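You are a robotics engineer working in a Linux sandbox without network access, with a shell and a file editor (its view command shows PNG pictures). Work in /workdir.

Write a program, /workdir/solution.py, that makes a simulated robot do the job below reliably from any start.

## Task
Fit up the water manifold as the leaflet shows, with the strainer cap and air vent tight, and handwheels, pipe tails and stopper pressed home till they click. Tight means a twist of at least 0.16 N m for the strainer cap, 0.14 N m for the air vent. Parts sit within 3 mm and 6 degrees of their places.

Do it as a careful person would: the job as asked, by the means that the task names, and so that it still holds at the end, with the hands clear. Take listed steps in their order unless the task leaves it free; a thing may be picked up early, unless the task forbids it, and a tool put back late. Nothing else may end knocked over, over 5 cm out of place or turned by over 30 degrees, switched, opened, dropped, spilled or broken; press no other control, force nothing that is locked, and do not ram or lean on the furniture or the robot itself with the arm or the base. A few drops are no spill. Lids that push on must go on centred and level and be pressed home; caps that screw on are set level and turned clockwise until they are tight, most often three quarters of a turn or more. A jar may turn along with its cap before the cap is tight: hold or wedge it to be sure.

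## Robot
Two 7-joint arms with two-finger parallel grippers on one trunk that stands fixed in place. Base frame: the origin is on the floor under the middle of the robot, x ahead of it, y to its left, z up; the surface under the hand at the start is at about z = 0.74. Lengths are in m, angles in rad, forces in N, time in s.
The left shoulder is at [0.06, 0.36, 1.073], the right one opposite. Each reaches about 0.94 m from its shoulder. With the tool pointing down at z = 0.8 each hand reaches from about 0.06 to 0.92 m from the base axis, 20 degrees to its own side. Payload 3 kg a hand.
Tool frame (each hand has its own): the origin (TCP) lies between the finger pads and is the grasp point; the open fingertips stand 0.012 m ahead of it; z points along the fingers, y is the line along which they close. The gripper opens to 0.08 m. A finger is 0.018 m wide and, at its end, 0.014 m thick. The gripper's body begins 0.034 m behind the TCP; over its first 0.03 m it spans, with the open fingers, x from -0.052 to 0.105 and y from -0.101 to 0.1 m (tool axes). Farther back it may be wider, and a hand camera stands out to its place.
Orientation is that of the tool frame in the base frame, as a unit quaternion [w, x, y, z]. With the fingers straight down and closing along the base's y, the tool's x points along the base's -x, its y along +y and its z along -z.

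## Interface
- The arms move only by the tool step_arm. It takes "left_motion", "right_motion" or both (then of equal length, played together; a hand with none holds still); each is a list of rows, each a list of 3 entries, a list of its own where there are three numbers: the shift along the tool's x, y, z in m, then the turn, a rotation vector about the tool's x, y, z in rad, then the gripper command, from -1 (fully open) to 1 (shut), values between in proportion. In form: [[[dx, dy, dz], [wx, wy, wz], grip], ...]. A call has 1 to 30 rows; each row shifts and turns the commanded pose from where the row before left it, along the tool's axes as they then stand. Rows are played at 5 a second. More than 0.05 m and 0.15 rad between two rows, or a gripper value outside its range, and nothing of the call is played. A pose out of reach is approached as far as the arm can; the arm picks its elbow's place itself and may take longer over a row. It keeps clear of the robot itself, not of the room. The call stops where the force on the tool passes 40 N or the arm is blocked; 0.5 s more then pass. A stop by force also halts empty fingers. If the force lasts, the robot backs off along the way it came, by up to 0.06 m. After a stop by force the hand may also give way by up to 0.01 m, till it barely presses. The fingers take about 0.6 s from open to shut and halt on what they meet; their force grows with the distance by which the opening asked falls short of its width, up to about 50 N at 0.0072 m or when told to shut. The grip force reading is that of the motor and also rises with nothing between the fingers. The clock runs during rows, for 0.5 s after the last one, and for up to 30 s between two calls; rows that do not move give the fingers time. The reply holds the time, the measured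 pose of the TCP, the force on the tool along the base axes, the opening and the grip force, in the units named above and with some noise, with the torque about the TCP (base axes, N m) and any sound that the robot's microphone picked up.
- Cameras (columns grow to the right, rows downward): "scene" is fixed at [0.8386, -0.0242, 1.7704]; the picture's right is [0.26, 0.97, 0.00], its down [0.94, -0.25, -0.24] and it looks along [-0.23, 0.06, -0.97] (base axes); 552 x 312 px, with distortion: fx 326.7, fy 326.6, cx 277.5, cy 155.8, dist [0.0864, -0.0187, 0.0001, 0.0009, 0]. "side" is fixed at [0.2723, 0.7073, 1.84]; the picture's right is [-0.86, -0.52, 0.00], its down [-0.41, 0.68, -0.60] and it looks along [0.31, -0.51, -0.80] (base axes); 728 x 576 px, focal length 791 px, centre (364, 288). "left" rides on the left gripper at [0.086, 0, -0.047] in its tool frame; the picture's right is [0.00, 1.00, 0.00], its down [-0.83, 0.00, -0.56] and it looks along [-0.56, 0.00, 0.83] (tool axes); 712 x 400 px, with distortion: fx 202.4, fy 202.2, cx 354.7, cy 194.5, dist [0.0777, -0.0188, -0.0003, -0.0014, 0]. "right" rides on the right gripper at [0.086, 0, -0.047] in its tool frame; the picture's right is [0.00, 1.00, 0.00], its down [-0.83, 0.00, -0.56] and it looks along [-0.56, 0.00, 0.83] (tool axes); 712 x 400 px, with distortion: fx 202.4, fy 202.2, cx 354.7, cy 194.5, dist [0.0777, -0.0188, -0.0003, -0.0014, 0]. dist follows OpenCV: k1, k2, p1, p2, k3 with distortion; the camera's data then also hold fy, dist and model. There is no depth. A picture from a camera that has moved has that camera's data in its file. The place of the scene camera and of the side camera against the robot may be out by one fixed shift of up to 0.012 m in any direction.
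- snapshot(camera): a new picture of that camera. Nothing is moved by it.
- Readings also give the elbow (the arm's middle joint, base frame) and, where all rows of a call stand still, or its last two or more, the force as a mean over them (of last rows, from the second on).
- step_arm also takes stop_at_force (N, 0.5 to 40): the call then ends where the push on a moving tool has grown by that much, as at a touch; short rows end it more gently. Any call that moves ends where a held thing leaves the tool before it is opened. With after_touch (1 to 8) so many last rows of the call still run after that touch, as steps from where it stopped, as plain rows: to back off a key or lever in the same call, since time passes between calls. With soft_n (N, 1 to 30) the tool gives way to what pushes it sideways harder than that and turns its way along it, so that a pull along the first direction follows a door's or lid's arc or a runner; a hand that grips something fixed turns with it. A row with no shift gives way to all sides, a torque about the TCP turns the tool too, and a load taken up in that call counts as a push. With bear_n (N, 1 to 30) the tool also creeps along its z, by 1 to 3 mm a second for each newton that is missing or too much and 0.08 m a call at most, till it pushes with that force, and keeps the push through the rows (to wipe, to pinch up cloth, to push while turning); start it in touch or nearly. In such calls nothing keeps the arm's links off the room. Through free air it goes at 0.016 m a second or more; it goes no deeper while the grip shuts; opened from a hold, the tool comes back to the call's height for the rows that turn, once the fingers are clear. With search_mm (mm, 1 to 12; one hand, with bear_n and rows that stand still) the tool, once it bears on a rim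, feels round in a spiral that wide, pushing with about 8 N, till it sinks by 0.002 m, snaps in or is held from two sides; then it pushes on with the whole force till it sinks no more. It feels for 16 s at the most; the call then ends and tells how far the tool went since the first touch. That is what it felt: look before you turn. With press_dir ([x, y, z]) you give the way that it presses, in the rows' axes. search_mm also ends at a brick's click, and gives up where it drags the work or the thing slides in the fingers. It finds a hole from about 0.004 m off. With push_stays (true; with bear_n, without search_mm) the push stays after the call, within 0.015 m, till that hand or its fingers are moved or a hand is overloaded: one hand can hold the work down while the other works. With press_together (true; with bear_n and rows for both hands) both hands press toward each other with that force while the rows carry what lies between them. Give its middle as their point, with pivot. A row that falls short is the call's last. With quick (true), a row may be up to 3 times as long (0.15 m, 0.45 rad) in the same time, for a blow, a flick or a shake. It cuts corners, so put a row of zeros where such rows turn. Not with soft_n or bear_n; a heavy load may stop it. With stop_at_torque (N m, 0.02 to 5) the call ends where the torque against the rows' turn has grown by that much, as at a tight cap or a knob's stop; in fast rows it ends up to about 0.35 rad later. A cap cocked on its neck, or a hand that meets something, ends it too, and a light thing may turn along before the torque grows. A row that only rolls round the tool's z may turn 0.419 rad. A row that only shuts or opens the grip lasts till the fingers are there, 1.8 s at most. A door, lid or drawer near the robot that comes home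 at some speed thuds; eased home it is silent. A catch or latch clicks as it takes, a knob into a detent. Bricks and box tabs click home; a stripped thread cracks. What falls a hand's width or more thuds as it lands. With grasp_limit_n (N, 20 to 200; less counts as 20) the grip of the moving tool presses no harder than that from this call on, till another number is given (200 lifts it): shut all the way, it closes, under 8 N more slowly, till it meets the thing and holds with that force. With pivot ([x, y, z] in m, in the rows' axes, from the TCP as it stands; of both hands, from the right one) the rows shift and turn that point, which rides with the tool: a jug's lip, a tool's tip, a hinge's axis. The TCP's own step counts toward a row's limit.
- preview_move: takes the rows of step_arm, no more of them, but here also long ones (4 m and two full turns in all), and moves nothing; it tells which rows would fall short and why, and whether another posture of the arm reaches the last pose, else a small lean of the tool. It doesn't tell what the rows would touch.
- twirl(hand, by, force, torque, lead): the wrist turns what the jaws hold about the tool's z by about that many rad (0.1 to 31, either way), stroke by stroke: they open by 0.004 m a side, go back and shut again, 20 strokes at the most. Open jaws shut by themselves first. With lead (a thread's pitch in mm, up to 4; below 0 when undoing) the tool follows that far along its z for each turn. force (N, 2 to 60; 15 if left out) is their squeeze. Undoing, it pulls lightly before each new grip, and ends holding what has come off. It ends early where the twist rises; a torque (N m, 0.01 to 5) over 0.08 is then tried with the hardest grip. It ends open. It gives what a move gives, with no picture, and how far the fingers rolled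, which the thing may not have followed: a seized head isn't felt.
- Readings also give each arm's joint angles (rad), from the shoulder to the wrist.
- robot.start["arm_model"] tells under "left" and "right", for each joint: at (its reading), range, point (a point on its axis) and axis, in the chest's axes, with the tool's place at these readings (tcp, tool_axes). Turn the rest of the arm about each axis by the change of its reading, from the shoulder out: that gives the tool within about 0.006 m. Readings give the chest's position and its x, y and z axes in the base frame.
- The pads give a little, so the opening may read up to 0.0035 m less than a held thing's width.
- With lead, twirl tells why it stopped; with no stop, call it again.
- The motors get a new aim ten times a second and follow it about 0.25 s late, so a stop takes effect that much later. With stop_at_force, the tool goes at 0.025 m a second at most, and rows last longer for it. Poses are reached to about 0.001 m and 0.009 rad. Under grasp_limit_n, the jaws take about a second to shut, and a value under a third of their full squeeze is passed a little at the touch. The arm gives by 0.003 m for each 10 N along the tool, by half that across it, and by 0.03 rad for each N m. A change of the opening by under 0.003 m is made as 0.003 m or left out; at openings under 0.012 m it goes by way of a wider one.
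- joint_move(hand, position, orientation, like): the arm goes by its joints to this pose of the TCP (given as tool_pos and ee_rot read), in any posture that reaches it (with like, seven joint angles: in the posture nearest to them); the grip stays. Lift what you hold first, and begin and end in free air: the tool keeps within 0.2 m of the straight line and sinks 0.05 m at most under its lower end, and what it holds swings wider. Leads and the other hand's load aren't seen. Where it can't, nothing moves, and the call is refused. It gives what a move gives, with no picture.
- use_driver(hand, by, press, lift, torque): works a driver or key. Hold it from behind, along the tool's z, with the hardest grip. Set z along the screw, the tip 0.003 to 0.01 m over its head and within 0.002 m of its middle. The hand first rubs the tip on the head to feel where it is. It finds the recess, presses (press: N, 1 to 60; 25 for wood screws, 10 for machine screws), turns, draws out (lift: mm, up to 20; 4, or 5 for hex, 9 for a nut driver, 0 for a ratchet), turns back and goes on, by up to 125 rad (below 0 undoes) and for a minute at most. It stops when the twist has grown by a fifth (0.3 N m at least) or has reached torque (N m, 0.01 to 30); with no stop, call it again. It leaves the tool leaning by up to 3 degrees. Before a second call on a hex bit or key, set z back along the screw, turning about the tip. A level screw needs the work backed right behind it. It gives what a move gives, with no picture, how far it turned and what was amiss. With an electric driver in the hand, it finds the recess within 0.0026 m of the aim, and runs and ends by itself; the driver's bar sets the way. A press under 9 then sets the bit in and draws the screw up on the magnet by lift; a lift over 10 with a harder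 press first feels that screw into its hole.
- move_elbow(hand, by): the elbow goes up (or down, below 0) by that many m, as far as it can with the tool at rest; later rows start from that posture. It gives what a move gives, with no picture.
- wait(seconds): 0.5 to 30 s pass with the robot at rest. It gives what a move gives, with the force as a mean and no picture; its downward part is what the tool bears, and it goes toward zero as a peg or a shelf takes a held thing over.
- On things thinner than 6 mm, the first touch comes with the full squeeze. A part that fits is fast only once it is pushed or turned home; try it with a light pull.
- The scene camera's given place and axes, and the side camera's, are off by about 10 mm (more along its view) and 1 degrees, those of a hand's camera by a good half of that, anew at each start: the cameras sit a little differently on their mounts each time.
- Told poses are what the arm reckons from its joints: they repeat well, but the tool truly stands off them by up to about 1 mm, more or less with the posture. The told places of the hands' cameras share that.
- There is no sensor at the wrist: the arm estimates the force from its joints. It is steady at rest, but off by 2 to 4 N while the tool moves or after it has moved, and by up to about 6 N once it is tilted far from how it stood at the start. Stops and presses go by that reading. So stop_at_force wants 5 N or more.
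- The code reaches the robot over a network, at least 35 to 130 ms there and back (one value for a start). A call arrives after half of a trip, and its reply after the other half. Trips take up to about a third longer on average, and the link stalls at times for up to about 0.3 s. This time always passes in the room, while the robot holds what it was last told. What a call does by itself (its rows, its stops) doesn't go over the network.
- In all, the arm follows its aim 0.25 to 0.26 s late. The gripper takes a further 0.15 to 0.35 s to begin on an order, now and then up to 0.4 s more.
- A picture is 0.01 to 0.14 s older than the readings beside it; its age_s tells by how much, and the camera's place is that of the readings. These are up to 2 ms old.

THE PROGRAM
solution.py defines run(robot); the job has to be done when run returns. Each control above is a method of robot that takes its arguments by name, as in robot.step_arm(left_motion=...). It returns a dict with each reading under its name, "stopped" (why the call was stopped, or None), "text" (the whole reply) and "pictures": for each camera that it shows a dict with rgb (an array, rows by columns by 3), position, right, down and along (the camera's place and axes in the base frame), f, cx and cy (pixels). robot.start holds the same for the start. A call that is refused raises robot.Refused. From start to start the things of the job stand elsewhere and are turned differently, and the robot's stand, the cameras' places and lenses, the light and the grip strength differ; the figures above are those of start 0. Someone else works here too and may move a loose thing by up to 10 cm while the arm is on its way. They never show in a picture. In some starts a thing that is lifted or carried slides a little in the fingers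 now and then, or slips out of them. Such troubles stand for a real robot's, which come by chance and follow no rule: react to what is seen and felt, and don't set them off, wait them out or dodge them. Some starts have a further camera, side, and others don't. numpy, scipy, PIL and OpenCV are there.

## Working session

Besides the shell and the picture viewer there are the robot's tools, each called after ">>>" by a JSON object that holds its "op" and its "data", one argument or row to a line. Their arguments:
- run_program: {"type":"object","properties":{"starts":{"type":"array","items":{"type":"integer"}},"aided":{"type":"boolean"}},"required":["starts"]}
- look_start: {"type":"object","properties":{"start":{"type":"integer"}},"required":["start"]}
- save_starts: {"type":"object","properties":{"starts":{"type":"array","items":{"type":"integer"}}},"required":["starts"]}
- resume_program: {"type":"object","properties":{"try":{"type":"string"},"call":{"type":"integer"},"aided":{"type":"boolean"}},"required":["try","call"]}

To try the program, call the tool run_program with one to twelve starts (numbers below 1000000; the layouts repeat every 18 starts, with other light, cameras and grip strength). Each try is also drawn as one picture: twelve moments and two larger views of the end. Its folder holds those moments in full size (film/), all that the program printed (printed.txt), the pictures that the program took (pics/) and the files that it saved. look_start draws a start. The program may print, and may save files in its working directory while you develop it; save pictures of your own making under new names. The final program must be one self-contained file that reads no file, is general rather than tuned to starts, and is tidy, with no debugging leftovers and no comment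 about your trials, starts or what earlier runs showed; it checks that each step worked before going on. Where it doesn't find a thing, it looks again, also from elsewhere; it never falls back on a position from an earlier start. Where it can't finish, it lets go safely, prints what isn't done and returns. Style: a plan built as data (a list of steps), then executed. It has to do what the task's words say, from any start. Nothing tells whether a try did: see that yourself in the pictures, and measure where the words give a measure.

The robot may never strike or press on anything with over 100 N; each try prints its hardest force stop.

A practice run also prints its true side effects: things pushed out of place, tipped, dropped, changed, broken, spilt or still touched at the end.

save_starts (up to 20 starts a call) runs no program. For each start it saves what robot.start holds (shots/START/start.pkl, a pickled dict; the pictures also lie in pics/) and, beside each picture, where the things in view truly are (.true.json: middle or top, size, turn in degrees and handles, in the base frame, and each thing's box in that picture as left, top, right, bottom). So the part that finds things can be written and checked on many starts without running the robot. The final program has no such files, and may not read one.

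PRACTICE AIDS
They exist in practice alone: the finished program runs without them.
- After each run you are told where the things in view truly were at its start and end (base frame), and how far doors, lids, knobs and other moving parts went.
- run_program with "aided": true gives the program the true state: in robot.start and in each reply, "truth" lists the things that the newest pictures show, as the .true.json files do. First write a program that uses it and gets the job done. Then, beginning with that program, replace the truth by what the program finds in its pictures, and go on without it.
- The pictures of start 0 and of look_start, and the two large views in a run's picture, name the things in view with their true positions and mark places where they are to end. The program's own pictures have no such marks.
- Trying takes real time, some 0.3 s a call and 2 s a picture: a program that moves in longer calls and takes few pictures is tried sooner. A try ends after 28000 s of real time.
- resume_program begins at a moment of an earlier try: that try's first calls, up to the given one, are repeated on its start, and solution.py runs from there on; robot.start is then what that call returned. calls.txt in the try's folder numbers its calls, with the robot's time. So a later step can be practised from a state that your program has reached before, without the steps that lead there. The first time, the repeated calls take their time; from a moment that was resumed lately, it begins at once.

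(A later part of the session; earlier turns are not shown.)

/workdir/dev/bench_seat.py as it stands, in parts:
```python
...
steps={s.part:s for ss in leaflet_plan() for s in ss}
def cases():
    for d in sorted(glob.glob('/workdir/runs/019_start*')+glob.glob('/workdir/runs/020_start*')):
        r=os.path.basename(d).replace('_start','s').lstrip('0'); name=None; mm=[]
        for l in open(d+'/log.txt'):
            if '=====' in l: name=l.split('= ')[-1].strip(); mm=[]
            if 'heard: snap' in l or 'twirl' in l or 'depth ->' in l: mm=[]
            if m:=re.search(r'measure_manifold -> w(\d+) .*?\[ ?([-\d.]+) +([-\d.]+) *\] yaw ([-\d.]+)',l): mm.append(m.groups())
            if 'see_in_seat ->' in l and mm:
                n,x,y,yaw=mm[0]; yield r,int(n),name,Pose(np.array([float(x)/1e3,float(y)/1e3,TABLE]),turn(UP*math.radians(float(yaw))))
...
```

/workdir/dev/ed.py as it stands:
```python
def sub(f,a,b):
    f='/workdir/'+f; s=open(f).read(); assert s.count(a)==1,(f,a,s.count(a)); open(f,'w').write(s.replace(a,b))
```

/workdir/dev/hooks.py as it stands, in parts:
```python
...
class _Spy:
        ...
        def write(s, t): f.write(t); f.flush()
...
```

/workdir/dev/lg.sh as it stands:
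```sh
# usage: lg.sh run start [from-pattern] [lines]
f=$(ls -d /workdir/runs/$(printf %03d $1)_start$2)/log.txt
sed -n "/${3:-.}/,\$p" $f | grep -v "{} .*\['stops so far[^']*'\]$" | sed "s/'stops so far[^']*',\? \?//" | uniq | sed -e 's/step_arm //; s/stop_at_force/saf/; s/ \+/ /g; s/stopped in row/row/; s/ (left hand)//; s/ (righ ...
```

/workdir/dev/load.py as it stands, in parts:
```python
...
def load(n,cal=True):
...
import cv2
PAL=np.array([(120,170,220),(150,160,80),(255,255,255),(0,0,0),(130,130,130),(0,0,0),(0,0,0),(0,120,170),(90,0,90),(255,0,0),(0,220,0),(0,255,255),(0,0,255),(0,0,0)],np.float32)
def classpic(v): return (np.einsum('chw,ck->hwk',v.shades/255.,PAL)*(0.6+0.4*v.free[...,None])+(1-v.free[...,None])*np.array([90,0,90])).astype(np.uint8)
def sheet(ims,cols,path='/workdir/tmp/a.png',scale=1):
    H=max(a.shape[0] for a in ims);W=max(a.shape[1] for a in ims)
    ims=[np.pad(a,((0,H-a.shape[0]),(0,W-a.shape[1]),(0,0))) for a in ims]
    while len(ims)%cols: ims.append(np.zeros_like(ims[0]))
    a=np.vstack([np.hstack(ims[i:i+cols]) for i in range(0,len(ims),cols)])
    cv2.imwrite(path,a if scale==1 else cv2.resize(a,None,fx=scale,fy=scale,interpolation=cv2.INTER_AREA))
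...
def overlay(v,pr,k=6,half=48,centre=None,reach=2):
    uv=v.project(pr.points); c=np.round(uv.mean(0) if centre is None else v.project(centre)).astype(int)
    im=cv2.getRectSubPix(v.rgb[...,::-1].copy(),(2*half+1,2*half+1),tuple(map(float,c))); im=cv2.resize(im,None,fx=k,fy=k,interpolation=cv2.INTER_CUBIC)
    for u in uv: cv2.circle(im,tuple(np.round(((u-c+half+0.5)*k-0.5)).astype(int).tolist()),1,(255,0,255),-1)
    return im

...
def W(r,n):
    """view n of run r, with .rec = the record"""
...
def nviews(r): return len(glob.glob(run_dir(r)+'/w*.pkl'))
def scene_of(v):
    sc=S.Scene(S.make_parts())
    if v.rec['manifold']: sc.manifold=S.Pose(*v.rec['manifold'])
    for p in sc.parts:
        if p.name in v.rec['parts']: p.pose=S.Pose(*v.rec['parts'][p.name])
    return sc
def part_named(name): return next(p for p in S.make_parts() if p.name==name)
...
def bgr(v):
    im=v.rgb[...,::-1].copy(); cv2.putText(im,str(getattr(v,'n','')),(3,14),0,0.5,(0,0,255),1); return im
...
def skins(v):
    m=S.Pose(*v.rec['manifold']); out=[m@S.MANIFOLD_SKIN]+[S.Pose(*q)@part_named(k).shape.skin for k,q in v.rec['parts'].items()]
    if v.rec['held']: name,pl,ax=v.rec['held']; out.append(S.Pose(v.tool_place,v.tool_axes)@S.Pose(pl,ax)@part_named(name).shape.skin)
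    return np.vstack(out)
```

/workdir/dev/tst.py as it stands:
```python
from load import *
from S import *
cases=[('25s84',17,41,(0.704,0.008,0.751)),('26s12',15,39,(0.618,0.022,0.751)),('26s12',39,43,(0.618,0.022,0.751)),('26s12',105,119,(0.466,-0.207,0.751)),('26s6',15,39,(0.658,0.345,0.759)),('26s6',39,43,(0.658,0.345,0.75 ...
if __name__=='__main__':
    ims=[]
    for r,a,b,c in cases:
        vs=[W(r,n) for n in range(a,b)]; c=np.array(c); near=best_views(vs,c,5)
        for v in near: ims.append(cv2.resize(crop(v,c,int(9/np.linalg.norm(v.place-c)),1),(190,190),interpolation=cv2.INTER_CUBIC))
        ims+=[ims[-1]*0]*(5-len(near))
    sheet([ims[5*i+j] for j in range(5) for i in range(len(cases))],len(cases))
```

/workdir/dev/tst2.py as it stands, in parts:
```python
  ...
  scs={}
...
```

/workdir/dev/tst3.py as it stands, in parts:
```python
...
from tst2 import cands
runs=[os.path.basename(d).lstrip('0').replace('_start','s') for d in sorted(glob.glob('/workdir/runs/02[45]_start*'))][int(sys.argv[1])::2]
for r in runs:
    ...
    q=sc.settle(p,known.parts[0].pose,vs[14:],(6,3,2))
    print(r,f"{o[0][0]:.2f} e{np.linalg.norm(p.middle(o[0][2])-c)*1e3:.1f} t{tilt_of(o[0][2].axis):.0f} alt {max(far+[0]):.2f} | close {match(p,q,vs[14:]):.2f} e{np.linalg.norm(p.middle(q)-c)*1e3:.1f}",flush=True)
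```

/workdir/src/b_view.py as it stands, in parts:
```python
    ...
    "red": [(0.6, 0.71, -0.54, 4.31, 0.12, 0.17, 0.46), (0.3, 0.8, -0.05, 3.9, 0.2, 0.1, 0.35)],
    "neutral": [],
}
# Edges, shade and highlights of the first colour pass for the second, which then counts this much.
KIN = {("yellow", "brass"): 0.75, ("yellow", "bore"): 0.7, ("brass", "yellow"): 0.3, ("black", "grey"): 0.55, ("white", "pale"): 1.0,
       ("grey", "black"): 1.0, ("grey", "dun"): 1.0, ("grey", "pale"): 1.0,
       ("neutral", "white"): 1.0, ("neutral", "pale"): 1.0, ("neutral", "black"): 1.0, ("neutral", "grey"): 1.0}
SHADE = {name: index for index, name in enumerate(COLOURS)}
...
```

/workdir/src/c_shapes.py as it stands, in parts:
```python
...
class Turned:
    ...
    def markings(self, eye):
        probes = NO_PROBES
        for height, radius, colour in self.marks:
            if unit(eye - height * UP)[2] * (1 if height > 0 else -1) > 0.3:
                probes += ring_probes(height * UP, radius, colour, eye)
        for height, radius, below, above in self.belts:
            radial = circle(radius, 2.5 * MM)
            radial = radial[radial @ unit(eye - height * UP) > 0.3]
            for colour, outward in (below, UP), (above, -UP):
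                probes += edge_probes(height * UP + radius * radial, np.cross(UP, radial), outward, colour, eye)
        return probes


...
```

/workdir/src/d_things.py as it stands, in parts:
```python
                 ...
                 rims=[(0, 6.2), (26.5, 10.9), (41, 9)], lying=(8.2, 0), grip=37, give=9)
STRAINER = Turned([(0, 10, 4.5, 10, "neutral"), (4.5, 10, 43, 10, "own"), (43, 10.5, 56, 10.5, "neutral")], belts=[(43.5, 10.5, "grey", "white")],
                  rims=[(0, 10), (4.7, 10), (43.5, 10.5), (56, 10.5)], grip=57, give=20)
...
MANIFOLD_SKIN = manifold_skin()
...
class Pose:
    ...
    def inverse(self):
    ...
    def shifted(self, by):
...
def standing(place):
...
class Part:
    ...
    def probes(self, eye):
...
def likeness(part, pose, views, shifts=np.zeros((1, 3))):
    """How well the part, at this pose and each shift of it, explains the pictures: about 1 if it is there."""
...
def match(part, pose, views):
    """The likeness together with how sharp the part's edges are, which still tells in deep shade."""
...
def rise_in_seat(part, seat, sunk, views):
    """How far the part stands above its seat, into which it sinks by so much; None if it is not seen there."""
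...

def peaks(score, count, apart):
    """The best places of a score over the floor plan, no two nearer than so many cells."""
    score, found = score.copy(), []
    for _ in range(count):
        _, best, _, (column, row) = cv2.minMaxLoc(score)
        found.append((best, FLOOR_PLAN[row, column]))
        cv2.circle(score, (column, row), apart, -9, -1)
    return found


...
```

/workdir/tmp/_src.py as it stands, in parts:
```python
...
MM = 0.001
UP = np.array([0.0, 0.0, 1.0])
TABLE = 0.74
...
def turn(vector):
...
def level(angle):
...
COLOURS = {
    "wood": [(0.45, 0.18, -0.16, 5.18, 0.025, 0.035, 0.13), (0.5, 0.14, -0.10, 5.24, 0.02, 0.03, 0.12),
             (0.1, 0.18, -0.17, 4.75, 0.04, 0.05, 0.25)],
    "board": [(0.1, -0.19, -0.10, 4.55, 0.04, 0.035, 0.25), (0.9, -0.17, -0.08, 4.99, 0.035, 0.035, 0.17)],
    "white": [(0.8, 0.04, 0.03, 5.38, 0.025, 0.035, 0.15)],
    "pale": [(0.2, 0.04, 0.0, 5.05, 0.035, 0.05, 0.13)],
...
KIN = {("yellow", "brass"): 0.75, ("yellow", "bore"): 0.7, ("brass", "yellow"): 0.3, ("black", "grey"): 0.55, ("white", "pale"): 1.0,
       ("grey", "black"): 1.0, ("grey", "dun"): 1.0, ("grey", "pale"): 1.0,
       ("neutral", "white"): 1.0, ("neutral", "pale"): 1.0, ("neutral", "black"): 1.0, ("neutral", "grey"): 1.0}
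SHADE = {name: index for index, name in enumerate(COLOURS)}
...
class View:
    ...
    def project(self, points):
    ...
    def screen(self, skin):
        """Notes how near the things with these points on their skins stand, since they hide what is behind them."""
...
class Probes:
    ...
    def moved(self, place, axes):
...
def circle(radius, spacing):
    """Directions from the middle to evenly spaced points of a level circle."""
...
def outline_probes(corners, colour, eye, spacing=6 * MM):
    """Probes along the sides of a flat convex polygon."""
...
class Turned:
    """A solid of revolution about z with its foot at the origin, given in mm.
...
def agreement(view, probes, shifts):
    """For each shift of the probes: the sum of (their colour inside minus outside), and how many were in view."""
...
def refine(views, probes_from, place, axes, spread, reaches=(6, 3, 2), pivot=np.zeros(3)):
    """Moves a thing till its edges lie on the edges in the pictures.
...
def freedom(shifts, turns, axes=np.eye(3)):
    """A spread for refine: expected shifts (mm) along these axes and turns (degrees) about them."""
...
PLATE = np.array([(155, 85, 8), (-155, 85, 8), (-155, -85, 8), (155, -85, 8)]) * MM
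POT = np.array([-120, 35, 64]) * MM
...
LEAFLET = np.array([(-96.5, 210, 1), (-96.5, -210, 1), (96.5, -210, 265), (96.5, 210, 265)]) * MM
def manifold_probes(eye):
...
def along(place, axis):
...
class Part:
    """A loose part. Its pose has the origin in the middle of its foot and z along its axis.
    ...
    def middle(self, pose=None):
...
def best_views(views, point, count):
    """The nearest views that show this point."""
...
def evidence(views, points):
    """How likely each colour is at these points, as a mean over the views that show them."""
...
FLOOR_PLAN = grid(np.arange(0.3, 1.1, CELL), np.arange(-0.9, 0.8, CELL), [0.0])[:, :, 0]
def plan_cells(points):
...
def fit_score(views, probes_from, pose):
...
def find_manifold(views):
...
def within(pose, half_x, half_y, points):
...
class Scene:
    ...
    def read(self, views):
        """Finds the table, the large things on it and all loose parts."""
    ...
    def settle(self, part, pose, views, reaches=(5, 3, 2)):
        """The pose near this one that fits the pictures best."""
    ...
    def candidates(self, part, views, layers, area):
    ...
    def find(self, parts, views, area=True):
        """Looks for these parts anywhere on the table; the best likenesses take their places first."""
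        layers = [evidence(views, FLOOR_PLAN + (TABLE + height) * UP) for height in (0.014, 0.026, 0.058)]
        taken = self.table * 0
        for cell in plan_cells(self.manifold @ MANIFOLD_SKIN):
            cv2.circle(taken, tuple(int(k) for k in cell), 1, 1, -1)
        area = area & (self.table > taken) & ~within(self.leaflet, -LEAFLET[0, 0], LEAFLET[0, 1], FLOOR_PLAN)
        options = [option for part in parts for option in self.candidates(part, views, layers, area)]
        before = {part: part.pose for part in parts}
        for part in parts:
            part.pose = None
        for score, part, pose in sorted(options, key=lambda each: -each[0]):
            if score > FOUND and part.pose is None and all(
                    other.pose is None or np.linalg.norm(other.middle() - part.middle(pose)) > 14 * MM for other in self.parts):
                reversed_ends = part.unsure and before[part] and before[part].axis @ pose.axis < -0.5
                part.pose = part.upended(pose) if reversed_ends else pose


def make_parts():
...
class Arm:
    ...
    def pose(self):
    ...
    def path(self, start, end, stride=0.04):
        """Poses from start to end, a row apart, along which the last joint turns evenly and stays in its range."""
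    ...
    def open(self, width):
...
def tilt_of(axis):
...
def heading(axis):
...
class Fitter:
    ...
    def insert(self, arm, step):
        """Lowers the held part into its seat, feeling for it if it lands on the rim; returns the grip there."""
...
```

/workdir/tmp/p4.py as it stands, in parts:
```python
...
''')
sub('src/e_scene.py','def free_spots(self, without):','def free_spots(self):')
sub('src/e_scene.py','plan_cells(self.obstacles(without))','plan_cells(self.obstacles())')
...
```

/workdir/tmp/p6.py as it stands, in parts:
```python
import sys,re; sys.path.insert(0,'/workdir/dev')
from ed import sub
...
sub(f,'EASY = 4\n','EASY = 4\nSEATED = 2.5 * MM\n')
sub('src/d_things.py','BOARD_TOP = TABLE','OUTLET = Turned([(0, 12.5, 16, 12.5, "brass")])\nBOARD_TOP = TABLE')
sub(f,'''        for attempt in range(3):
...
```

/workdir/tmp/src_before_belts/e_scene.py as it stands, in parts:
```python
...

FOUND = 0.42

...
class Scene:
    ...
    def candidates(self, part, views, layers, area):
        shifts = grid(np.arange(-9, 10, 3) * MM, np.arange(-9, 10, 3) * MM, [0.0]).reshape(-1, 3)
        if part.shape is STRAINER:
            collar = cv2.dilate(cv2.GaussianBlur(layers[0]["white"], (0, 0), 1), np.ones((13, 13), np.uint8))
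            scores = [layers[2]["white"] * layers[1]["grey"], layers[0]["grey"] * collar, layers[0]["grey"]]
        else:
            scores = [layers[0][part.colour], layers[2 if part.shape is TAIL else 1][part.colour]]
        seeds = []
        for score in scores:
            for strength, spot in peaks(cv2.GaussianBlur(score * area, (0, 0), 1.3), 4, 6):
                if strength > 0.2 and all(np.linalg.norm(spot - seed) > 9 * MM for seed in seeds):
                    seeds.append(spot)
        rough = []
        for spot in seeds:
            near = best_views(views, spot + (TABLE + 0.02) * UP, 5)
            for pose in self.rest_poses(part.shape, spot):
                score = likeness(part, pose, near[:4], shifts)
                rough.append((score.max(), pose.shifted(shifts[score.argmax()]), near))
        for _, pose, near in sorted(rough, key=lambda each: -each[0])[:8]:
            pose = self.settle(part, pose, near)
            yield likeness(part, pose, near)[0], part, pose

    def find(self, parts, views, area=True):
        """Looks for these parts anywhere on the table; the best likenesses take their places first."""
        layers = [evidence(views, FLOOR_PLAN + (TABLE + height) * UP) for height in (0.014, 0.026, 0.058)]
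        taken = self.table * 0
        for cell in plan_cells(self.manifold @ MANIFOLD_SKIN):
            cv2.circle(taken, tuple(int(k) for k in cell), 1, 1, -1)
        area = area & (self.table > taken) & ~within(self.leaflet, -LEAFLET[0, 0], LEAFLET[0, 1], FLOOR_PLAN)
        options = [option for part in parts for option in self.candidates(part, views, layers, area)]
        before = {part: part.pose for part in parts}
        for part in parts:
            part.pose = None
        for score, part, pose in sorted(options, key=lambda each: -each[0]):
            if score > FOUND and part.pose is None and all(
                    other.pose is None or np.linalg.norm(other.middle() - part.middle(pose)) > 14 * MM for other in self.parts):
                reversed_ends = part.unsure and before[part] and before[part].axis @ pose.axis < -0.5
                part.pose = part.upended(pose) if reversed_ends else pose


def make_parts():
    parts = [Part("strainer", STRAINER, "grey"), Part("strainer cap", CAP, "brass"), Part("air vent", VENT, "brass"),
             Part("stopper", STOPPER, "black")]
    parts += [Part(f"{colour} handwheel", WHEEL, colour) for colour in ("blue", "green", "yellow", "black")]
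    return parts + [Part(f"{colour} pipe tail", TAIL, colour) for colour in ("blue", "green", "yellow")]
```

View /workdir/tmp/a.png

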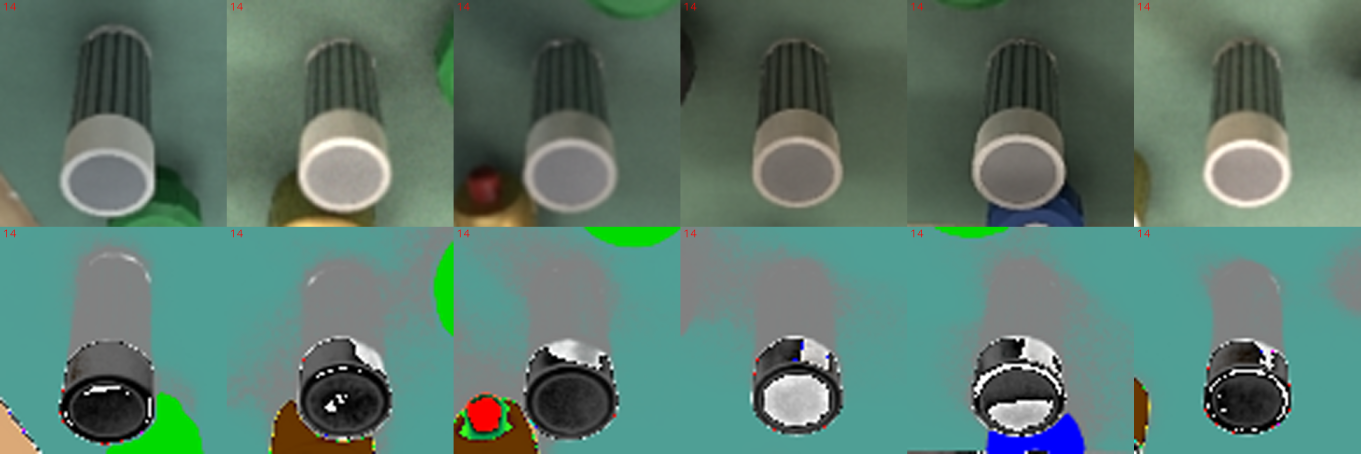

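```bash
cd /workdir; cat > /tmp/e.py <<'E'
import sys; sys.path.insert(0,'/workdir/dev')
from ed import sub
sub('src/e_scene.py','''            scores = [layers[2]["white"] * layers[1]["grey"], layers[0]["grey"] * collar, layers[0]["grey"]]''',
'''            mesh = spots_of(layers[0]["grey"])
            scores = [np.sqrt(spots_of(layers[2]["white"]) * spots_of(layers[1]["grey"])), mesh * collar, mesh]''')
sub('src/d_things.py','''def peaks(''','''def spots_of(score):
    """By how much a score over the floor plan stands out from its surroundings."""
    return np.maximum(score - cv2.GaussianBlur(score, (0, 0), 6), 0)


def peaks(''')
sub('dev/tst3.py','close {match(p,q,vs[14:]):.2f}','close {match(p,q,vs[14:]):.2f} {likeness(p,q,vs[14:])[0]:.2f}')
E
python /tmp/e.py; cd dev; (python tst3.py 0 > ../tmp/o1 2>&1 & python tst3.py 1 > ../tmp/o2 2>&1; wait); cat ../tmp/o1 ../tmp/o2; python tst2.py | cut -c1-100
cat > tseat.py <<'E'
"""likeness and match in the seat: part there, and seat still empty"""
from bench_seat import *
import bench_seat
res={}
for d in sorted(glob.glob('/workdir/runs/02[45]_start*'))[int(sys.argv[1])::2]:
    r=os.path.basename(d).replace('_start','s').lstrip('0'); name=None; last=None
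    ev=[]
    for l in open(d+'/log.txt'):
        if '=====' in l: name=l.split('= ')[-1].strip()
        if m:=re.search(r'measure_manifold -> w(\d+) .*?\[ ?([-\d.]+) +([-\d.]+) *\] yaw ([-\d.]+)',l): last=m.groups()
        if 'see_in_seat ->' in l and 'NOT' not in l: ev.append((name,last))
    done=set()
    for name,(n,x,y,yaw) in ev:
        v=W(r,int(n)); m=Pose(np.array([float(x)/1e3,float(y)/1e3,TABLE]),turn(UP*math.radians(float(yaw)))); sc=scene_of(v); done.add(name)
        for nm,step in steps.items():
            seat=standing(m@(step.mouth-UP*step.home))
            if nm!=name and (nm in done or np.linalg.norm(v.tool_place[:2]-seat.place[:2])>(0.13 if nm!='air vent' else 0.2)): continue
            part=next(p for p in sc.parts if p.name==nm)
            v.screen(np.vstack([m@MANIFOLD_SKIN]+[p.pose@p.shape.skin for p in sc.parts if p.pose and p is not part]))
            rise=rise_in_seat(part,seat,step.home,[v]); q=seat.shifted(UP*(rise or 0))
            res.setdefault((nm.split()[-1] if nm[0] in 'sa' else nm,nm==name),[]).append((rise is not None,likeness(part,q,[v])[0],match(part,q,[v]),(rise or 0)*1e3))
pickle.dump(res,open(f'/workdir/tmp/seat{sys.argv[1]}.pkl','wb'))
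E
(python tseat.py 0 & python tseat.py 1; wait); cat > tseat2.py <<'E'
import pickle,numpy as np
a,b=[pickle.load(open(f'/workdir/tmp/seat{k}.pkl','rb')) for k in (0,1)]
for k in sorted(set(a)|set(b)):
    x=np.array(a.get(k,[])+b.get(k,[]),float); print(k,len(x),'seen',int(x[:,0].sum()),'like',np.percentile(x[:,1],[0,10,90,100]).round(2),'match',np.percentile(x[:,2],[0,10,90,100]).round(2),'rise',x[:,3].min().round(1),x[:,3].max().round(1))
E
python tseat2.py
```

```text
24s83 0.81 e0.2 t0 alt 0.57 | close 1.08 0.68 e0.5
24s88 0.83 e0.2 t0 alt 0.53 | close 1.04 0.56 e0.7
24s90 0.78 e0.4 t0 alt 0.50 | close 1.02 0.58 e1.1
25s75 0.65 e0.3 t0 alt 0.32 | close 0.74 0.27 e1.2
25s77 0.80 e0.8 t0 alt 0.49 | close 0.99 0.52 e1.1
25s79 0.81 e0.2 t0 alt 0.53 | close 0.87 0.35 e0.4
25s81 0.76 e0.1 t0 alt 0.45 | close 0.99 0.56 e0.5
25s84 0.83 e0.4 t0 alt 0.53 | close 1.19 0.77 e0.6
25s87 0.71 e0.2 t0 alt 0.48 | close 1.22 0.69 e0.4
24s86 0.80 e0.3 t0 alt 0.51 | close 1.17 0.71 e0.7
24s89 0.77 e0.3 t0 alt 0.54 | close 1.13 0.67 e0.7
25s74 0.73 e0.2 t0 alt 0.47 | close 0.74 0.25 e1.0
25s76 0.83 e0.3 t0 alt 0.53 | close 1.08 0.58 e0.9
25s78 0.61 e0.2 t0 alt 0.39 | close 0.80 0.35 e0.5
25s80 0.72 e0.2 t0 alt 0.46 | close 0.75 0.24 e0.7
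25s82 0.80 e0.4 t0 alt 0.53 | close 1.00 0.55 e0.6
25s85 0.73 e0.2 t0 alt 0.43 | close 0.98 0.56 e0.6
25s84 17 0.62/0.95 e2 h-180 t89 | 0.45/0.69 e5 h-0 t100 | 0.38/0.11 e490 h177 t72 | 0.33/0.07 e491 h
26s12 15 0.86/1.18 e2 h177 t88 | 0.79/1.10 e2 h175 t87 | 0.45/0.63 e7 h-3 t92 | 0.31/0.11 e504 h-177
26s12 39 0.78/1.13 e2 h176 t90 | 0.42/0.61 e8 h-3 t91 | 0.37/0.66 e2 h-3 t91 | 0.26/0.44 e5 h177 t91
26s12 105 0.59/0.89 e1 h-170 t91 | 0.58/0.89 e1 h-170 t91 | 0.24/0.41 e325 h-172 t81 | 0.24/0.41 e32
26s6 15 0.74/1.07 e1 h104 t89 | 0.74/1.06 e1 h105 t89 | 0.44/0.61 e7 h-76 t94 | 0.23/0.00 e763 h-135
26s6 39 0.62/1.01 e1 h104 t90 | 0.61/0.98 e1 h103 t89 | 0.43/0.64 e7 h-76 t92 | 0.22/0.34 e383 h-50 
26s6 69 0.68/0.98 e1 h126 t92 | 0.68/0.97 e1 h126 t91 | 0.63/0.92 e1 h125 t89 | 0.24/0.00 e790 h-135
('black handwheel', False) 46 seen 0 like [-0.33 -0.25 -0.12 -0.06] match [-0.26 -0.17 -0.05  0.07] rise 0.0 0.0
('black handwheel', True) 16 seen 16 like [0.72 0.8  1.02 1.05] match [1.17 1.22 1.54 1.58] rise -1.8 0.4
('blue handwheel', False) 33 seen 0 like [-0.3  -0.23 -0.16 -0.04] match [-0.22 -0.17 -0.07  0.03] rise 0.0 0.0
('blue handwheel', True) 16 seen 16 like [0.94 1.11 1.14 1.14] match [1.46 1.6  1.68 1.69] rise -0.5 1.1
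('blue pipe tail', False) 79 seen 0 like [-0.01  0.    0.    0.  ] match [0.   0.03 0.09 0.15] rise 0.0 0.0
('blue pipe tail', True) 15 seen 15 like [0.82 0.87 0.93 0.94] match [1.06 1.14 1.34 1.38] rise -6.6 0.5
('cap', False) 16 seen 4 like [0.03 0.05 0.2  0.23] match [0.09 0.1  0.3  0.32] rise -0.7 4.7
('cap', True) 16 seen 16 like [0.43 0.53 0.82 0.83] match [0.83 0.93 1.33 1.36] rise -1.5 0.1
('green handwheel', False) 47 seen 0 like [-0.28 -0.21  0.    0.01] match [-0.2  -0.14  0.04  0.08] rise 0.0 0.0
('green handwheel', True) 16 seen 16 like [1.01 1.03 1.14 1.14] match [1.44 1.5  1.62 1.68] rise -1.3 0.3
('green pipe tail', False) 110 seen 0 like [-0.06  0.    0.    0.04] match [-0.02  0.    0.1   0.2 ] rise 0.0 0.0
('green pipe tail', True) 15 seen 15 like [0.41 0.73 0.9  0.92] match [0.74 1.06 1.25 1.32] rise -7.5 -0.1
('stopper', False) 82 seen 13 like [-0.02  0.    0.21  0.54] match [0.   0.05 0.34 0.88] rise -16.4 15.9
('stopper', True) 15 seen 15 like [0.47 0.58 0.88 0.91] match [0.79 0.85 1.27 1.29] rise -1.3 0.8
('strainer', True) 16 seen 16 like [0.2  0.31 0.7  0.75] match [0.39 0.58 0.95 1.  ] rise -1.9 1.9
('vent', True) 16 seen 16 like [0.32 0.45 0.72 0.73] match [0.62 0.73 1.1  1.18] rise -0.3 1.4
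('yellow handwheel', False) 50 seen 0 like [-0.28 -0.22 -0.02  0.02] match [-0.2  -0.16  0.05  0.07] rise 0.0 0.0
('yellow handwheel', True) 15 seen 15 like [0.53 0.65 0.85 0.86] match [0.92 1.09 1.28 1.33] rise -1.5 1.1
('yellow pipe tail', False) 120 seen 17 like [-0.28  0.    0.15  0.45] match [-0.25  0.04  0.26  0.57] rise -0.1 12.1
('yellow pipe tail', True) 15 seen 15 like [0.54 0.57 0.74 0.79] match [0.84 0.86 1.12 1.16] rise -1.6 1.3
```

```bash
cd /workdir/dev; cat > tst6.py <<'E'
from load import *
from S import *
import S as SS,re
from tst import cases
data=[]
for d in sorted(glob.glob('/workdir/runs/02[045]_start*')):
    r=os.path.basename(d).replace('_start','s').lstrip('0'); name=None
    for l in open(d+'/log.txt'):
        if '=====' in l: name=l.split('= ')[-1].strip()
        if name!='strainer': continue
        if m:=re.search(r'confirm -> w(\d+) True \[ ?([-\d.]+) +([-\d.]+) +([-\d.]+) *\]',l):
            x=np.array([float(k) for k in m.groups()[1:]])/1e3; data.append(('board' if x[2]>0.744 else 'wood',r,[W(r,int(m[1]))],standing(x)))
        if m:=re.search(r'measure_manifold -> w(\d+) .*?\[ ?([-\d.]+) +([-\d.]+) *\] yaw ([-\d.]+)',l): last=m.groups()
        if 'see_in_seat ->' in l and 'NOT' not in l:
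            n,x,y,yaw=last; m=Pose(np.array([float(x)/1e3,float(y)/1e3,TABLE]),turn(UP*math.radians(float(yaw)))); v=W(r,int(n)); v.screen(m@MANIFOLD_SKIN)
            data.append(('seat',r,[v],standing(m@(POT-UP*0.04))))
for (r,a,b,c),h in zip(cases,(180,177,177,-170,104,104,126)):
    c=np.array(c); vs=best_views([W(r,n) for n in range(a,b)],c,5 if b-a>10 else 2); ax=level(math.radians(h))
    data.append(('lying',r,vs,along(c-ax*0.028,ax))); data.append(('reversed',r,vs,along(c+ax*0.028,-ax)))
sc=Scene(make_parts()); base=dict(KIN)
COLOURS['collar']=[]; SHADE['collar']=len(SHADE)
def variant(name,kin,collar,belt,foot=None):
    KIN.clear(); KIN.update(base); KIN.update({('collar','white'):1,('collar','pale'):1,('collar','dun'):1}); KIN.update(kin)
    shape=Turned([(0, 10, 4.5, 10, foot or collar), (4.5, 10, 43, 10, "own"), (43, 10.5, 56, 10.5, collar)], belts=[(43.5, 10.5)+belt] if belt else [],rims=[(0, 10), (4.7, 10), (43.5, 10.5), (56, 10.5)])
    p=Part('strainer',shape,'grey'); res={}
    for kind,r,vs,q in data:
        for v in vs: v.__dict__.pop('shades',None)
        sc.ground=lambda *a: q.place[2]
        s=q if kind=='seat' else sc.settle(p,q,vs,(6,3,2))
        res.setdefault(kind,[]).append((likeness(p,s,vs)[0],match(p,s,vs)))
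    print(name.ljust(22),' | '.join(f"{k} L{np.percentile(np.array(x)[:,0],[0,10,50] if k!='reversed' else [100]).round(2)} M{np.percentile(np.array(x)[:,1],[0] if k!='reversed' else [100]).round(2)}" for k,x in res.items()),flush=True)
V=[('old',{('grey','black'):.5,('grey','pale'):0},'white',None,'grey'),('now',{},'neutral',('grey','white')),('belt collar',{},'neutral',('grey','collar')),('all collar',{},'collar',('grey','collar')),
   ('collar+black',{('collar','black'):0.5},'collar',('grey','collar'),'grey'),('white outline',{},'white',('grey','collar'),'grey')]
for v in V[int(sys.argv[1])::2]: variant(*v)
E
(python tst6.py 0 > ../tmp/o1 2>&1 & python tst6.py 1 > ../tmp/o2 2>&1; wait); cat ../tmp/o1 ../tmp/o2
```

```text
old                    board L[0.38 0.42 0.58] M[0.77] | seat L[0.21 0.4  0.54] M[0.42] | wood L[0.67 0.67 0.68] M[1.04] | lying L[0.26 0.26 0.34] M[0.44] | reversed L[0.42] M[0.58]
belt collar            board L[0.25 0.33 0.58] M[0.72] | seat L[0.18 0.32 0.51] M[0.39] | wood L[0.38 0.39 0.42] M[0.74] | lying L[0.58 0.6  0.67] M[0.89] | reversed L[0.51] M[0.77]
collar+black           board L[0.39 0.43 0.59] M[0.86] | seat L[0.15 0.33 0.51] M[0.37] | wood L[0.53 0.53 0.55] M[0.89] | lying L[0.48 0.49 0.52] M[0.76] | reversed L[0.34] M[0.6]
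now                    board L[0.25 0.32 0.57] M[0.72] | seat L[0.18 0.28 0.48] M[0.39] | wood L[0.36 0.38 0.45] M[0.71] | lying L[0.59 0.61 0.68] M[0.9] | reversed L[0.51] M[0.75]
all collar             board L[0.34 0.37 0.51] M[0.81] | seat L[0.11 0.29 0.46] M[0.32] | wood L[0.51 0.51 0.53] M[0.88] | lying L[0.53 0.54 0.64] M[0.85] | reversed L[0.4] M[0.67]
white outline          board L[0.36 0.4  0.57] M[0.83] | seat L[0.1  0.28 0.44] M[0.31] | wood L[0.51 0.52 0.53] M[0.9] | lying L[0.52 0.52 0.58] M[0.76] | reversed L[0.31] M[0.56]
```

```bash
cd /workdir; sed -i 's/radial @ unit(eye - height \* UP) > 0.3\]/radial @ unit(eye - height * UP) > 0.7]/' src/c_shapes.py; cd dev; python - <<'E'
s=open('tst6.py').read()
i=s.index("V=[("); j=s.index("for v in V[")
s=s[:i]+'''V=[('white/white',{},'white',('grey','white'),'grey'),('neutral/white',{},'neutral',('grey','white')),('white/white k.8',{('grey','black'):.8,('grey','pale'):.8},'white',('grey','white'),'grey'),('neutral/white k.8',{('grey','black'):.8,('grey','pale'):.8},'neutral',('grey','white')),
('white/collar',{},'white',('grey','collar'),'grey'),('c+b',{('collar','black'):0.5},'collar',('grey','collar'),'grey')]
'''+s[j:]
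open('tst6.py','w').write(s)
E
(python tst6.py 0 > ../tmp/o1 2>&1 & python tst6.py 1 > ../tmp/o2 2>&1; wait); cat ../tmp/o1 ../tmp/o2
```

```text
white/white            board L[0.41 0.45 0.62] M[0.88] | seat L[0.1  0.46 0.58] M[0.31] | wood L[0.67 0.68 0.7 ] M[1.04] | lying L[0.49 0.52 0.57] M[0.72] | reversed L[0.25] M[0.51]
white/white k.8        board L[0.4  0.44 0.61] M[0.87] | seat L[0.08 0.44 0.57] M[0.3] | wood L[0.67 0.68 0.69] M[1.04] | lying L[0.36 0.41 0.47] M[0.64] | reversed L[0.24] M[0.44]
white/collar           board L[0.41 0.45 0.62] M[0.88] | seat L[0.13 0.45 0.55] M[0.34] | wood L[0.67 0.68 0.7 ] M[1.04] | lying L[0.49 0.52 0.56] M[0.72] | reversed L[0.26] M[0.51]
neutral/white          board L[0.27 0.37 0.62] M[0.75] | seat L[0.18 0.5  0.66] M[0.39] | wood L[0.54 0.54 0.58] M[0.88] | lying L[0.59 0.6  0.66] M[0.89] | reversed L[0.54] M[0.75]
neutral/white k.8      board L[0.26 0.37 0.62] M[0.74] | seat L[0.17 0.49 0.65] M[0.39] | wood L[0.53 0.54 0.57] M[0.88] | lying L[0.51 0.52 0.58] M[0.8] | reversed L[0.5] M[0.7]
c+b                    board L[0.42 0.47 0.62] M[0.89] | seat L[0.17 0.5  0.62] M[0.39] | wood L[0.69 0.7  0.71] M[1.06] | lying L[0.48 0.49 0.54] M[0.73] | reversed L[0.33] M[0.58]
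```

```bash
cd /workdir; cat > /tmp/e.py <<'E'
import sys; sys.path.insert(0,'/workdir/dev')
from ed import sub
sub('src/b_view.py','''    "neutral": [],
''','''    "neutral": [],
    "collar": [],
''')
sub('src/b_view.py','''       ("neutral", "white")''','''       ("collar", "white"): 1.0, ("collar", "pale"): 1.0, ("collar", "dun"): 1.0, ("collar", "black"): 0.5,
       ("neutral", "white")''')
sub('src/d_things.py','''Turned([(0, 10, 4.5, 10, "neutral"), (4.5, 10, 43, 10, "own"), (43, 10.5, 56, 10.5, "neutral")], belts=[(43.5, 10.5, "grey", "white")],''',
'''Turned([(0, 10, 43, 10, "own"), (43, 10.5, 56, 10.5, "collar")], belts=[(43.5, 10.5, "grey", "collar")],''')
sub('dev/load.py','(0,0,255),(0,0,0)]','(0,0,255),(0,0,0),(0,0,0)]')
E
python /tmp/e.py; cd dev; python - <<'E'
s=open('tst6.py').read(); s=s[:s.index("sc=Scene")]
exec(s)
p=part_named('strainer'); o=sorted([(likeness(p,q,vs)[0],r,vs[0],q) for k,r,vs,q in data if k=='seat'],key=lambda e:e[0])
print([(round(a,2),r) for a,r,_,_ in o[:6]])
sheet([overlay(v,p.probes(q.inverse()@v.place).moved(q.place,q.axes),4,40,q.place+0.05*UP) for a,r,v,q in o[:4]],4)
E
(python tst3.py 0 > ../tmp/o1 2>&1 & python tst3.py 1 > ../tmp/o2 2>&1; wait); cat ../tmp/o1 ../tmp/o2 | awk '{print $2,$3,$6,$9,$10}' | tr '\n' ';'; python tst2.py | cut -c1-100
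```

```text
[(np.float64(0.18), '24s89'), (np.float64(0.19), '20s71'), (np.float64(0.44), '20s66'), (np.float64(0.52), '20s61'), (np.float64(0.52), '25s79'), (np.float64(0.53), '20s68')]
0.85 e0.1 0.31 1.16 0.76;0.88 e0.1 0.30 1.12 0.66;0.84 e0.3 0.27 1.04 0.60;0.75 e0.1 0.25 0.94 0.48;0.84 e0.4 0.35 1.08 0.61;0.86 e0.1 0.17 1.00 0.49;0.79 e0.1 0.25 1.11 0.68;0.83 e0.2 0.35 1.20 0.79;0.76 e0.1 0.20 1.22 0.70;0.80 e0.1 0.22 1.24 0.75;0.80 e0.1 0.26 1.15 0.69;0.76 e0.0 0.28 0.87 0.41;0.84 e0.1 0.24 1.17 0.68;0.69 e0.1 0.24 0.92 0.46;0.75 e0.1 0.24 0.98 0.47;0.85 e0.2 0.26 1.07 0.62;0.77 e0.3 0.20 1.02 0.59;25s84 17 0.44/0.73 e2 h-180 t89 | 0.35/0.54 e4 h166 t82 | 0.30/0.54 e4 h-0 t96 | 0.28/0.03 e492 h-1 
26s12 15 0.59/0.92 e2 h177 t90 | 0.28/0.46 e7 h-2 t93 | 0.25/0.15 e501 h7 t98 | 0.20/0.17 e132 h0 t0
26s12 39 0.53/0.86 e2 h177 t91 | 0.37/0.39 e331 h81 t86 | 0.30/0.58 e2 h-2 t91 | 0.26/0.46 e8 h-3 t9
26s12 105 0.51/0.82 e1 h-170 t91 | 0.51/0.82 e1 h-170 t91 | 0.25/0.40 e324 h-172 t81 | 0.23/0.17 e40
26s6 15 0.61/0.93 e1 h105 t93 | 0.60/0.93 e1 h105 t93 | 0.30/0.00 e750 h0 t0 | 0.27/0.35 e18 h0 t180
26s6 39 0.45/0.74 e2 h106 t85 | 0.31/0.55 e5 h94 t82 | 0.24/0.43 e8 h-74 t89 | 0.20/0.24 e350 h-23 t
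26s6 69 0.50/0.78 e2 h126 t94 | 0.50/0.78 e2 h126 t94 | 0.30/0.00 e777 h0 t0 | 0.28/0.00 e778 h0 t18
```

View /workdir/tmp/a.png

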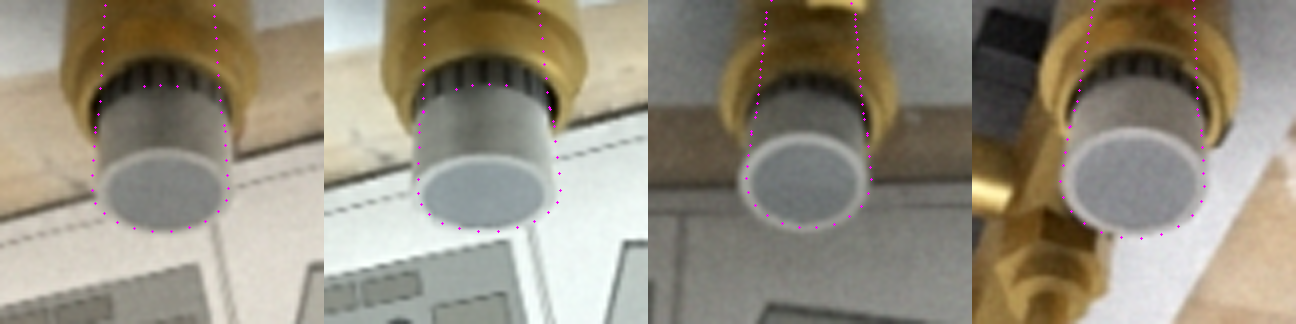

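```bash
cd /workdir/dev; cat > tcand.py <<'E'
from load import *
from S import *
import re
jobs=[]
for d in sorted(glob.glob('/workdir/runs/026_start*')):
    r=os.path.basename(d).replace('_start','s').lstrip('0')
    for l in open(d+'/log.txt'):
        if m:=re.search(r'AFTERDROP (.*) w(\d+)-(\d+) truth \(\[(.*?)\], (\d+)',l): jobs.append((r,m[1],int(m[2]),int(m[3]),np.array(eval(m[4])),int(m[5])))
jobs.append(('25s84','strainer',17,41,np.array((0.704,0.008,0.751)),90))
for r,name,a,b,c,tilt in jobs[int(sys.argv[1])::2]:
    vs=[W(r,n) for n in range(a,b)]; sc=Scene(make_parts()); sc.find=lambda *a:None; sc.read(vs)
    layers = [evidence(vs, FLOOR_PLAN + (TABLE + h) * UP) for h in (0.014, 0.026, 0.058)]
    taken = sc.table * 0
    for cell in plan_cells(sc.manifold @ MANIFOLD_SKIN): cv2.circle(taken, tuple(int(k) for k in cell), 1, 1, -1)
    area = (sc.table > taken) & ~within(sc.leaflet, -LEAFLET[0, 0], LEAFLET[0, 1], FLOOR_PLAN)
    known=scene_of(vs[0]); p=next(q for q in sc.parts if q.name==name); others=[q.middle() for q in known.parts if q.pose and q.name!=name]
    good,near,bad=[(0,0)],[(0,0)],[(0,0)]
    for s,_,q in sc.candidates(p,vs,layers,area):
        m=match(p,q,best_views(vs,p.middle(q),5)); e=np.linalg.norm(p.middle(q)-c)
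        if any(np.linalg.norm(p.middle(q)-o)<0.014 for o in others): continue
        (good if e<0.004 and abs(tilt_of(q.axis)-tilt)<12 else near if e<0.03 else bad).append((round(float(m),2),round(float(s),2)))
    print(r,name[:12].ljust(12),tilt,'good',max(good),'near',max(near),'bad',max(bad),max(b for a,b in bad),flush=True)
E
(python tcand.py 0 > ../tmp/o1 2>&1 & python tcand.py 1 > ../tmp/o2 2>&1; wait); sort -k2 ../tmp/o1 ../tmp/o2
```

```text
26s12 air vent     90 good (1.16, 0.88) near (0.63, 0.47) bad (0, 0) 0
26s2 air vent     90 good (1.17, 0.87) near (0.78, 0.58) bad (0, 0) 0
26s6 air vent     90 good (1.21, 0.93) near (0.64, 0.53) bad (0, 0) 0
26s12 blue handwhe 66 good (1.39, 1.01) near (0.91, 0.67) bad (0, 0) 0
26s6 blue pipe ta 90 good (1.21, 0.87) near (0.87, 0.61) bad (0.68, 0.49) 0.49
26s4 green handwh 0 good (1.57, 1.15) near (1.03, 0.77) bad (0, 0) 0
26s12 green handwh 0 good (1.62, 1.15) near (1.08, 0.78) bad (0, 0) 0
26s2 green pipe t 90 good (1.29, 0.91) near (1.01, 0.7) bad (0.78, 0.59) 0.59
26s12 green pipe t 90 good (1.39, 0.95) near (1.01, 0.71) bad (0.75, 0.53) 0.53
26s6 green pipe t 90 good (1.42, 0.93) near (1.03, 0.69) bad (0.72, 0.49) 0.49
26s2 stopper      81 good (0, 0) near (0, 0) bad (0.5, 0.33) 0.33
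26s6 stopper      81 good (1.26, 0.84) near (0, 0) bad (0, 0) 0
26s4 stopper      83 good (0.96, 0.66) near (0.93, 0.63) bad (0, 0) 0
26s12 stopper      91 good (0.73, 0.44) near (0.54, 0.4) bad (0.31, 0.22) 0.22
26s2 strainer     0 good (1.22, 0.8) near (0.33, 0.17) bad (0.37, 0.22) 0.22
26s2 strainer     0 good (1.25, 0.81) near (0.32, 0.17) bad (0.35, 0.2) 0.21
25s84 strainer     90 good (0.73, 0.44) near (0.62, 0.35) bad (0.4, 0.22) 0.24
26s6 strainer     90 good (0.78, 0.5) near (0.25, 0.18) bad (0.49, 0.3) 0.3
26s12 strainer     90 good (0.92, 0.59) near (0.46, 0.28) bad (0.35, 0.19) 0.2
26s6 strainer     90 good (0.93, 0.61) near (0.41, 0.24) bad (0.48, 0.3) 0.3
26s4 strainer cap 0 good (1.32, 0.92) near (0.67, 0.5) bad (0, 0) 0
26s12 strainer cap 0 good (1.39, 0.95) near (1.15, 0.74) bad (0, 0) 0
26s2 yellow handw 0 good (1.5, 1.06) near (0.9, 0.6) bad (0, 0) 0
26s6 yellow handw 143 good (0, 0) near (0.43, 0.3) bad (0.25, 0.18) 0.18
26s2 yellow pipe  0 good (1.26, 0.85) near (0, 0) bad (0.39, 0.23) 0.23
26s4 yellow pipe  84 good (1.28, 0.9) near (0.96, 0.67) bad (0.79, 0.55) 0.55
```

```bash
cd /workdir; cat > /tmp/e.py <<'E'
import sys; sys.path.insert(0,'/workdir/dev')
from ed import sub
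sub('src/e_scene.py','yield likeness(part, pose, near)[0], part, pose','yield match(part, pose, near), part, pose')
sub('src/e_scene.py','FOUND = 0.42','FOUND = 0.58')
sub('src/e_scene.py','the best likenesses take','the best matches take')
E
python /tmp/e.py; W=170 bash dev/lg.sh 26 2 "AFTERDROP yellow pipe" 70 | tail -14; grep -c REFOUND runs/02[456]*/log.txt | grep -v ":0"
```

```text
[763|1820] . right {'saf': 6} [592.8 -88.1 883. ] F [0.3, 1.5, -1.1] o 0.0148 ['row 4 FORCE']
[763|1820] depth -> 1.9 lateral [ 0.2 -0.12] [593. -88.7 882.7] yaw -32 tilt 0.6
[764|1823] . right {'bear_n': 8, 'search_mm': 3} [593. -87.1 865.7] F [-0.3, 0.8, 0.0] o 0.0148 ['the right tool went since the first touch: [-0.0001, 0.0005, -0.0172]', 
[764|1823] depth -> 19.2 lateral [0.88 0.24] [593.2 -87.7 865.4] yaw -32 tilt 0.3
[765|1824] . right {'saf': 6} [593.1 -87. 865.7] F [-0.1, 0.7, -1.4] o 0.0148 ['row 3 FORCE']
[765|1824] depth -> 19.2 lateral [0.98 0.34] [593.3 -87.6 865.4] yaw -32 tilt 0.3
[766|1826] . right {'saf': 25} [593.3 -87.7 864.5] F [-1.2, 0.7, -1.1] o 0.0148 ['heard: snap', 'row 7 FORCE']
[770|1830] mm -> w200 0.77 [567.43 -51.91] yaw -4.10
[770|1830] see_in_seat -> w200 rise -1.1 T [-0.15 -0.82 -1.12] tilt 0
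[770|1830] fit ==================== stopper
[770|1830] regrip 
[773|1839] mm -> w201 0.76 [568.16 -51.81] yaw -4.14
GIVEUP stopper the manifold is not where it was
The manifold is fitted up.
runs/024_start89/log.txt:1
```

```bash
cd /workdir/dev; grep REFOUND ../runs/024_start89/log.txt | cut -c1-150; cat > tmm.py <<'E'
from load import *
from S import *
r='26s2'; N=nviews(r); print(N)
vs=[W(r,n) for n in range(201,N)]; ims=[]
for v in vs:
    sc=scene_of(v); known=sc.manifold; v.screen(skins(v))
    seen = Pose(*refine([v], manifold_probes, known.place, known.axes, freedom((4, 4, 0.5), (0.15, 0.15, 2)), (9, 5, 3, 2)))
    edge = outline_probes(PLATE, "neutral", seen.inverse() @ v.place)
    sides = [edge[sign * edge.points[:, k] > PLATE[0, k] - MM].moved(seen.place, seen.axes) for k in (0, 1) for sign in (1, -1)]
    print(v.n,(seen.place-known.place)*1e3,round(fit_score([v],manifold_probes,seen),2),np.hstack([agreement(v, side, np.zeros((1, 3))) for side in sides]).round(1).tolist())
    im=bgr(v)
    for u in v.project(manifold_probes(seen.inverse()@v.place).moved(seen.place,seen.axes).points): cv2.circle(im,tuple(np.round(u).astype(int).tolist()),1,(255,0,255),-1)
    ims.append(im); v.screen(np.zeros((0,3)))
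m=find_manifold(vs[2:]); print(m.place,heading(m.axes[:,0]),fit_score(vs[2:],manifold_probes,m),fit_score(vs[2:],manifold_probes,known))
sheet(ims[2:],2,scale=0.8)
E
python tmm.py
```

```text
[167|532]   measure_manifold -> w32 REFOUND 0.55 [671.1    4.59] yaw 174.50 off [-0.91 -0.41 -0.01]
207
201 [ 0.732  0.097 -0.412] 0.75 [[19.9, 0.0, 17.9, 18.8], [20.0, 0.0, 18.0, 20.0]]
202 [-0.885  0.079 -0.126] 0.74 [[17.9, 0.0, 5.0, 28.3], [18.0, 0.0, 5.0, 31.0]]
203 [-1.329  0.194 -0.317] 0.72 [[18.9, 1.9, 0.0, 44.3], [19.0, 13.0, 0.0, 51.0]]
204 [-1.269 -0.17  -0.56 ] 0.67 [[0.0, 2.5, 13.8, 35.5], [0.0, 8.0, 14.0, 43.0]]
205 [-0.536 -0.201 -0.326] 0.72 [[9.0, 0.0, 12.2, 38.1], [9.0, 0.0, 13.0, 41.0]]
206 [-0.382 -0.408 -0.439] 0.65 [[17.9, 4.4, 39.6, 17.3], [18.0, 12.0, 40.0, 24.0]]
[ 0.567 -0.052  0.74 ] -4.049486322805352 0.3967754652916556 0.37503216717694254
```

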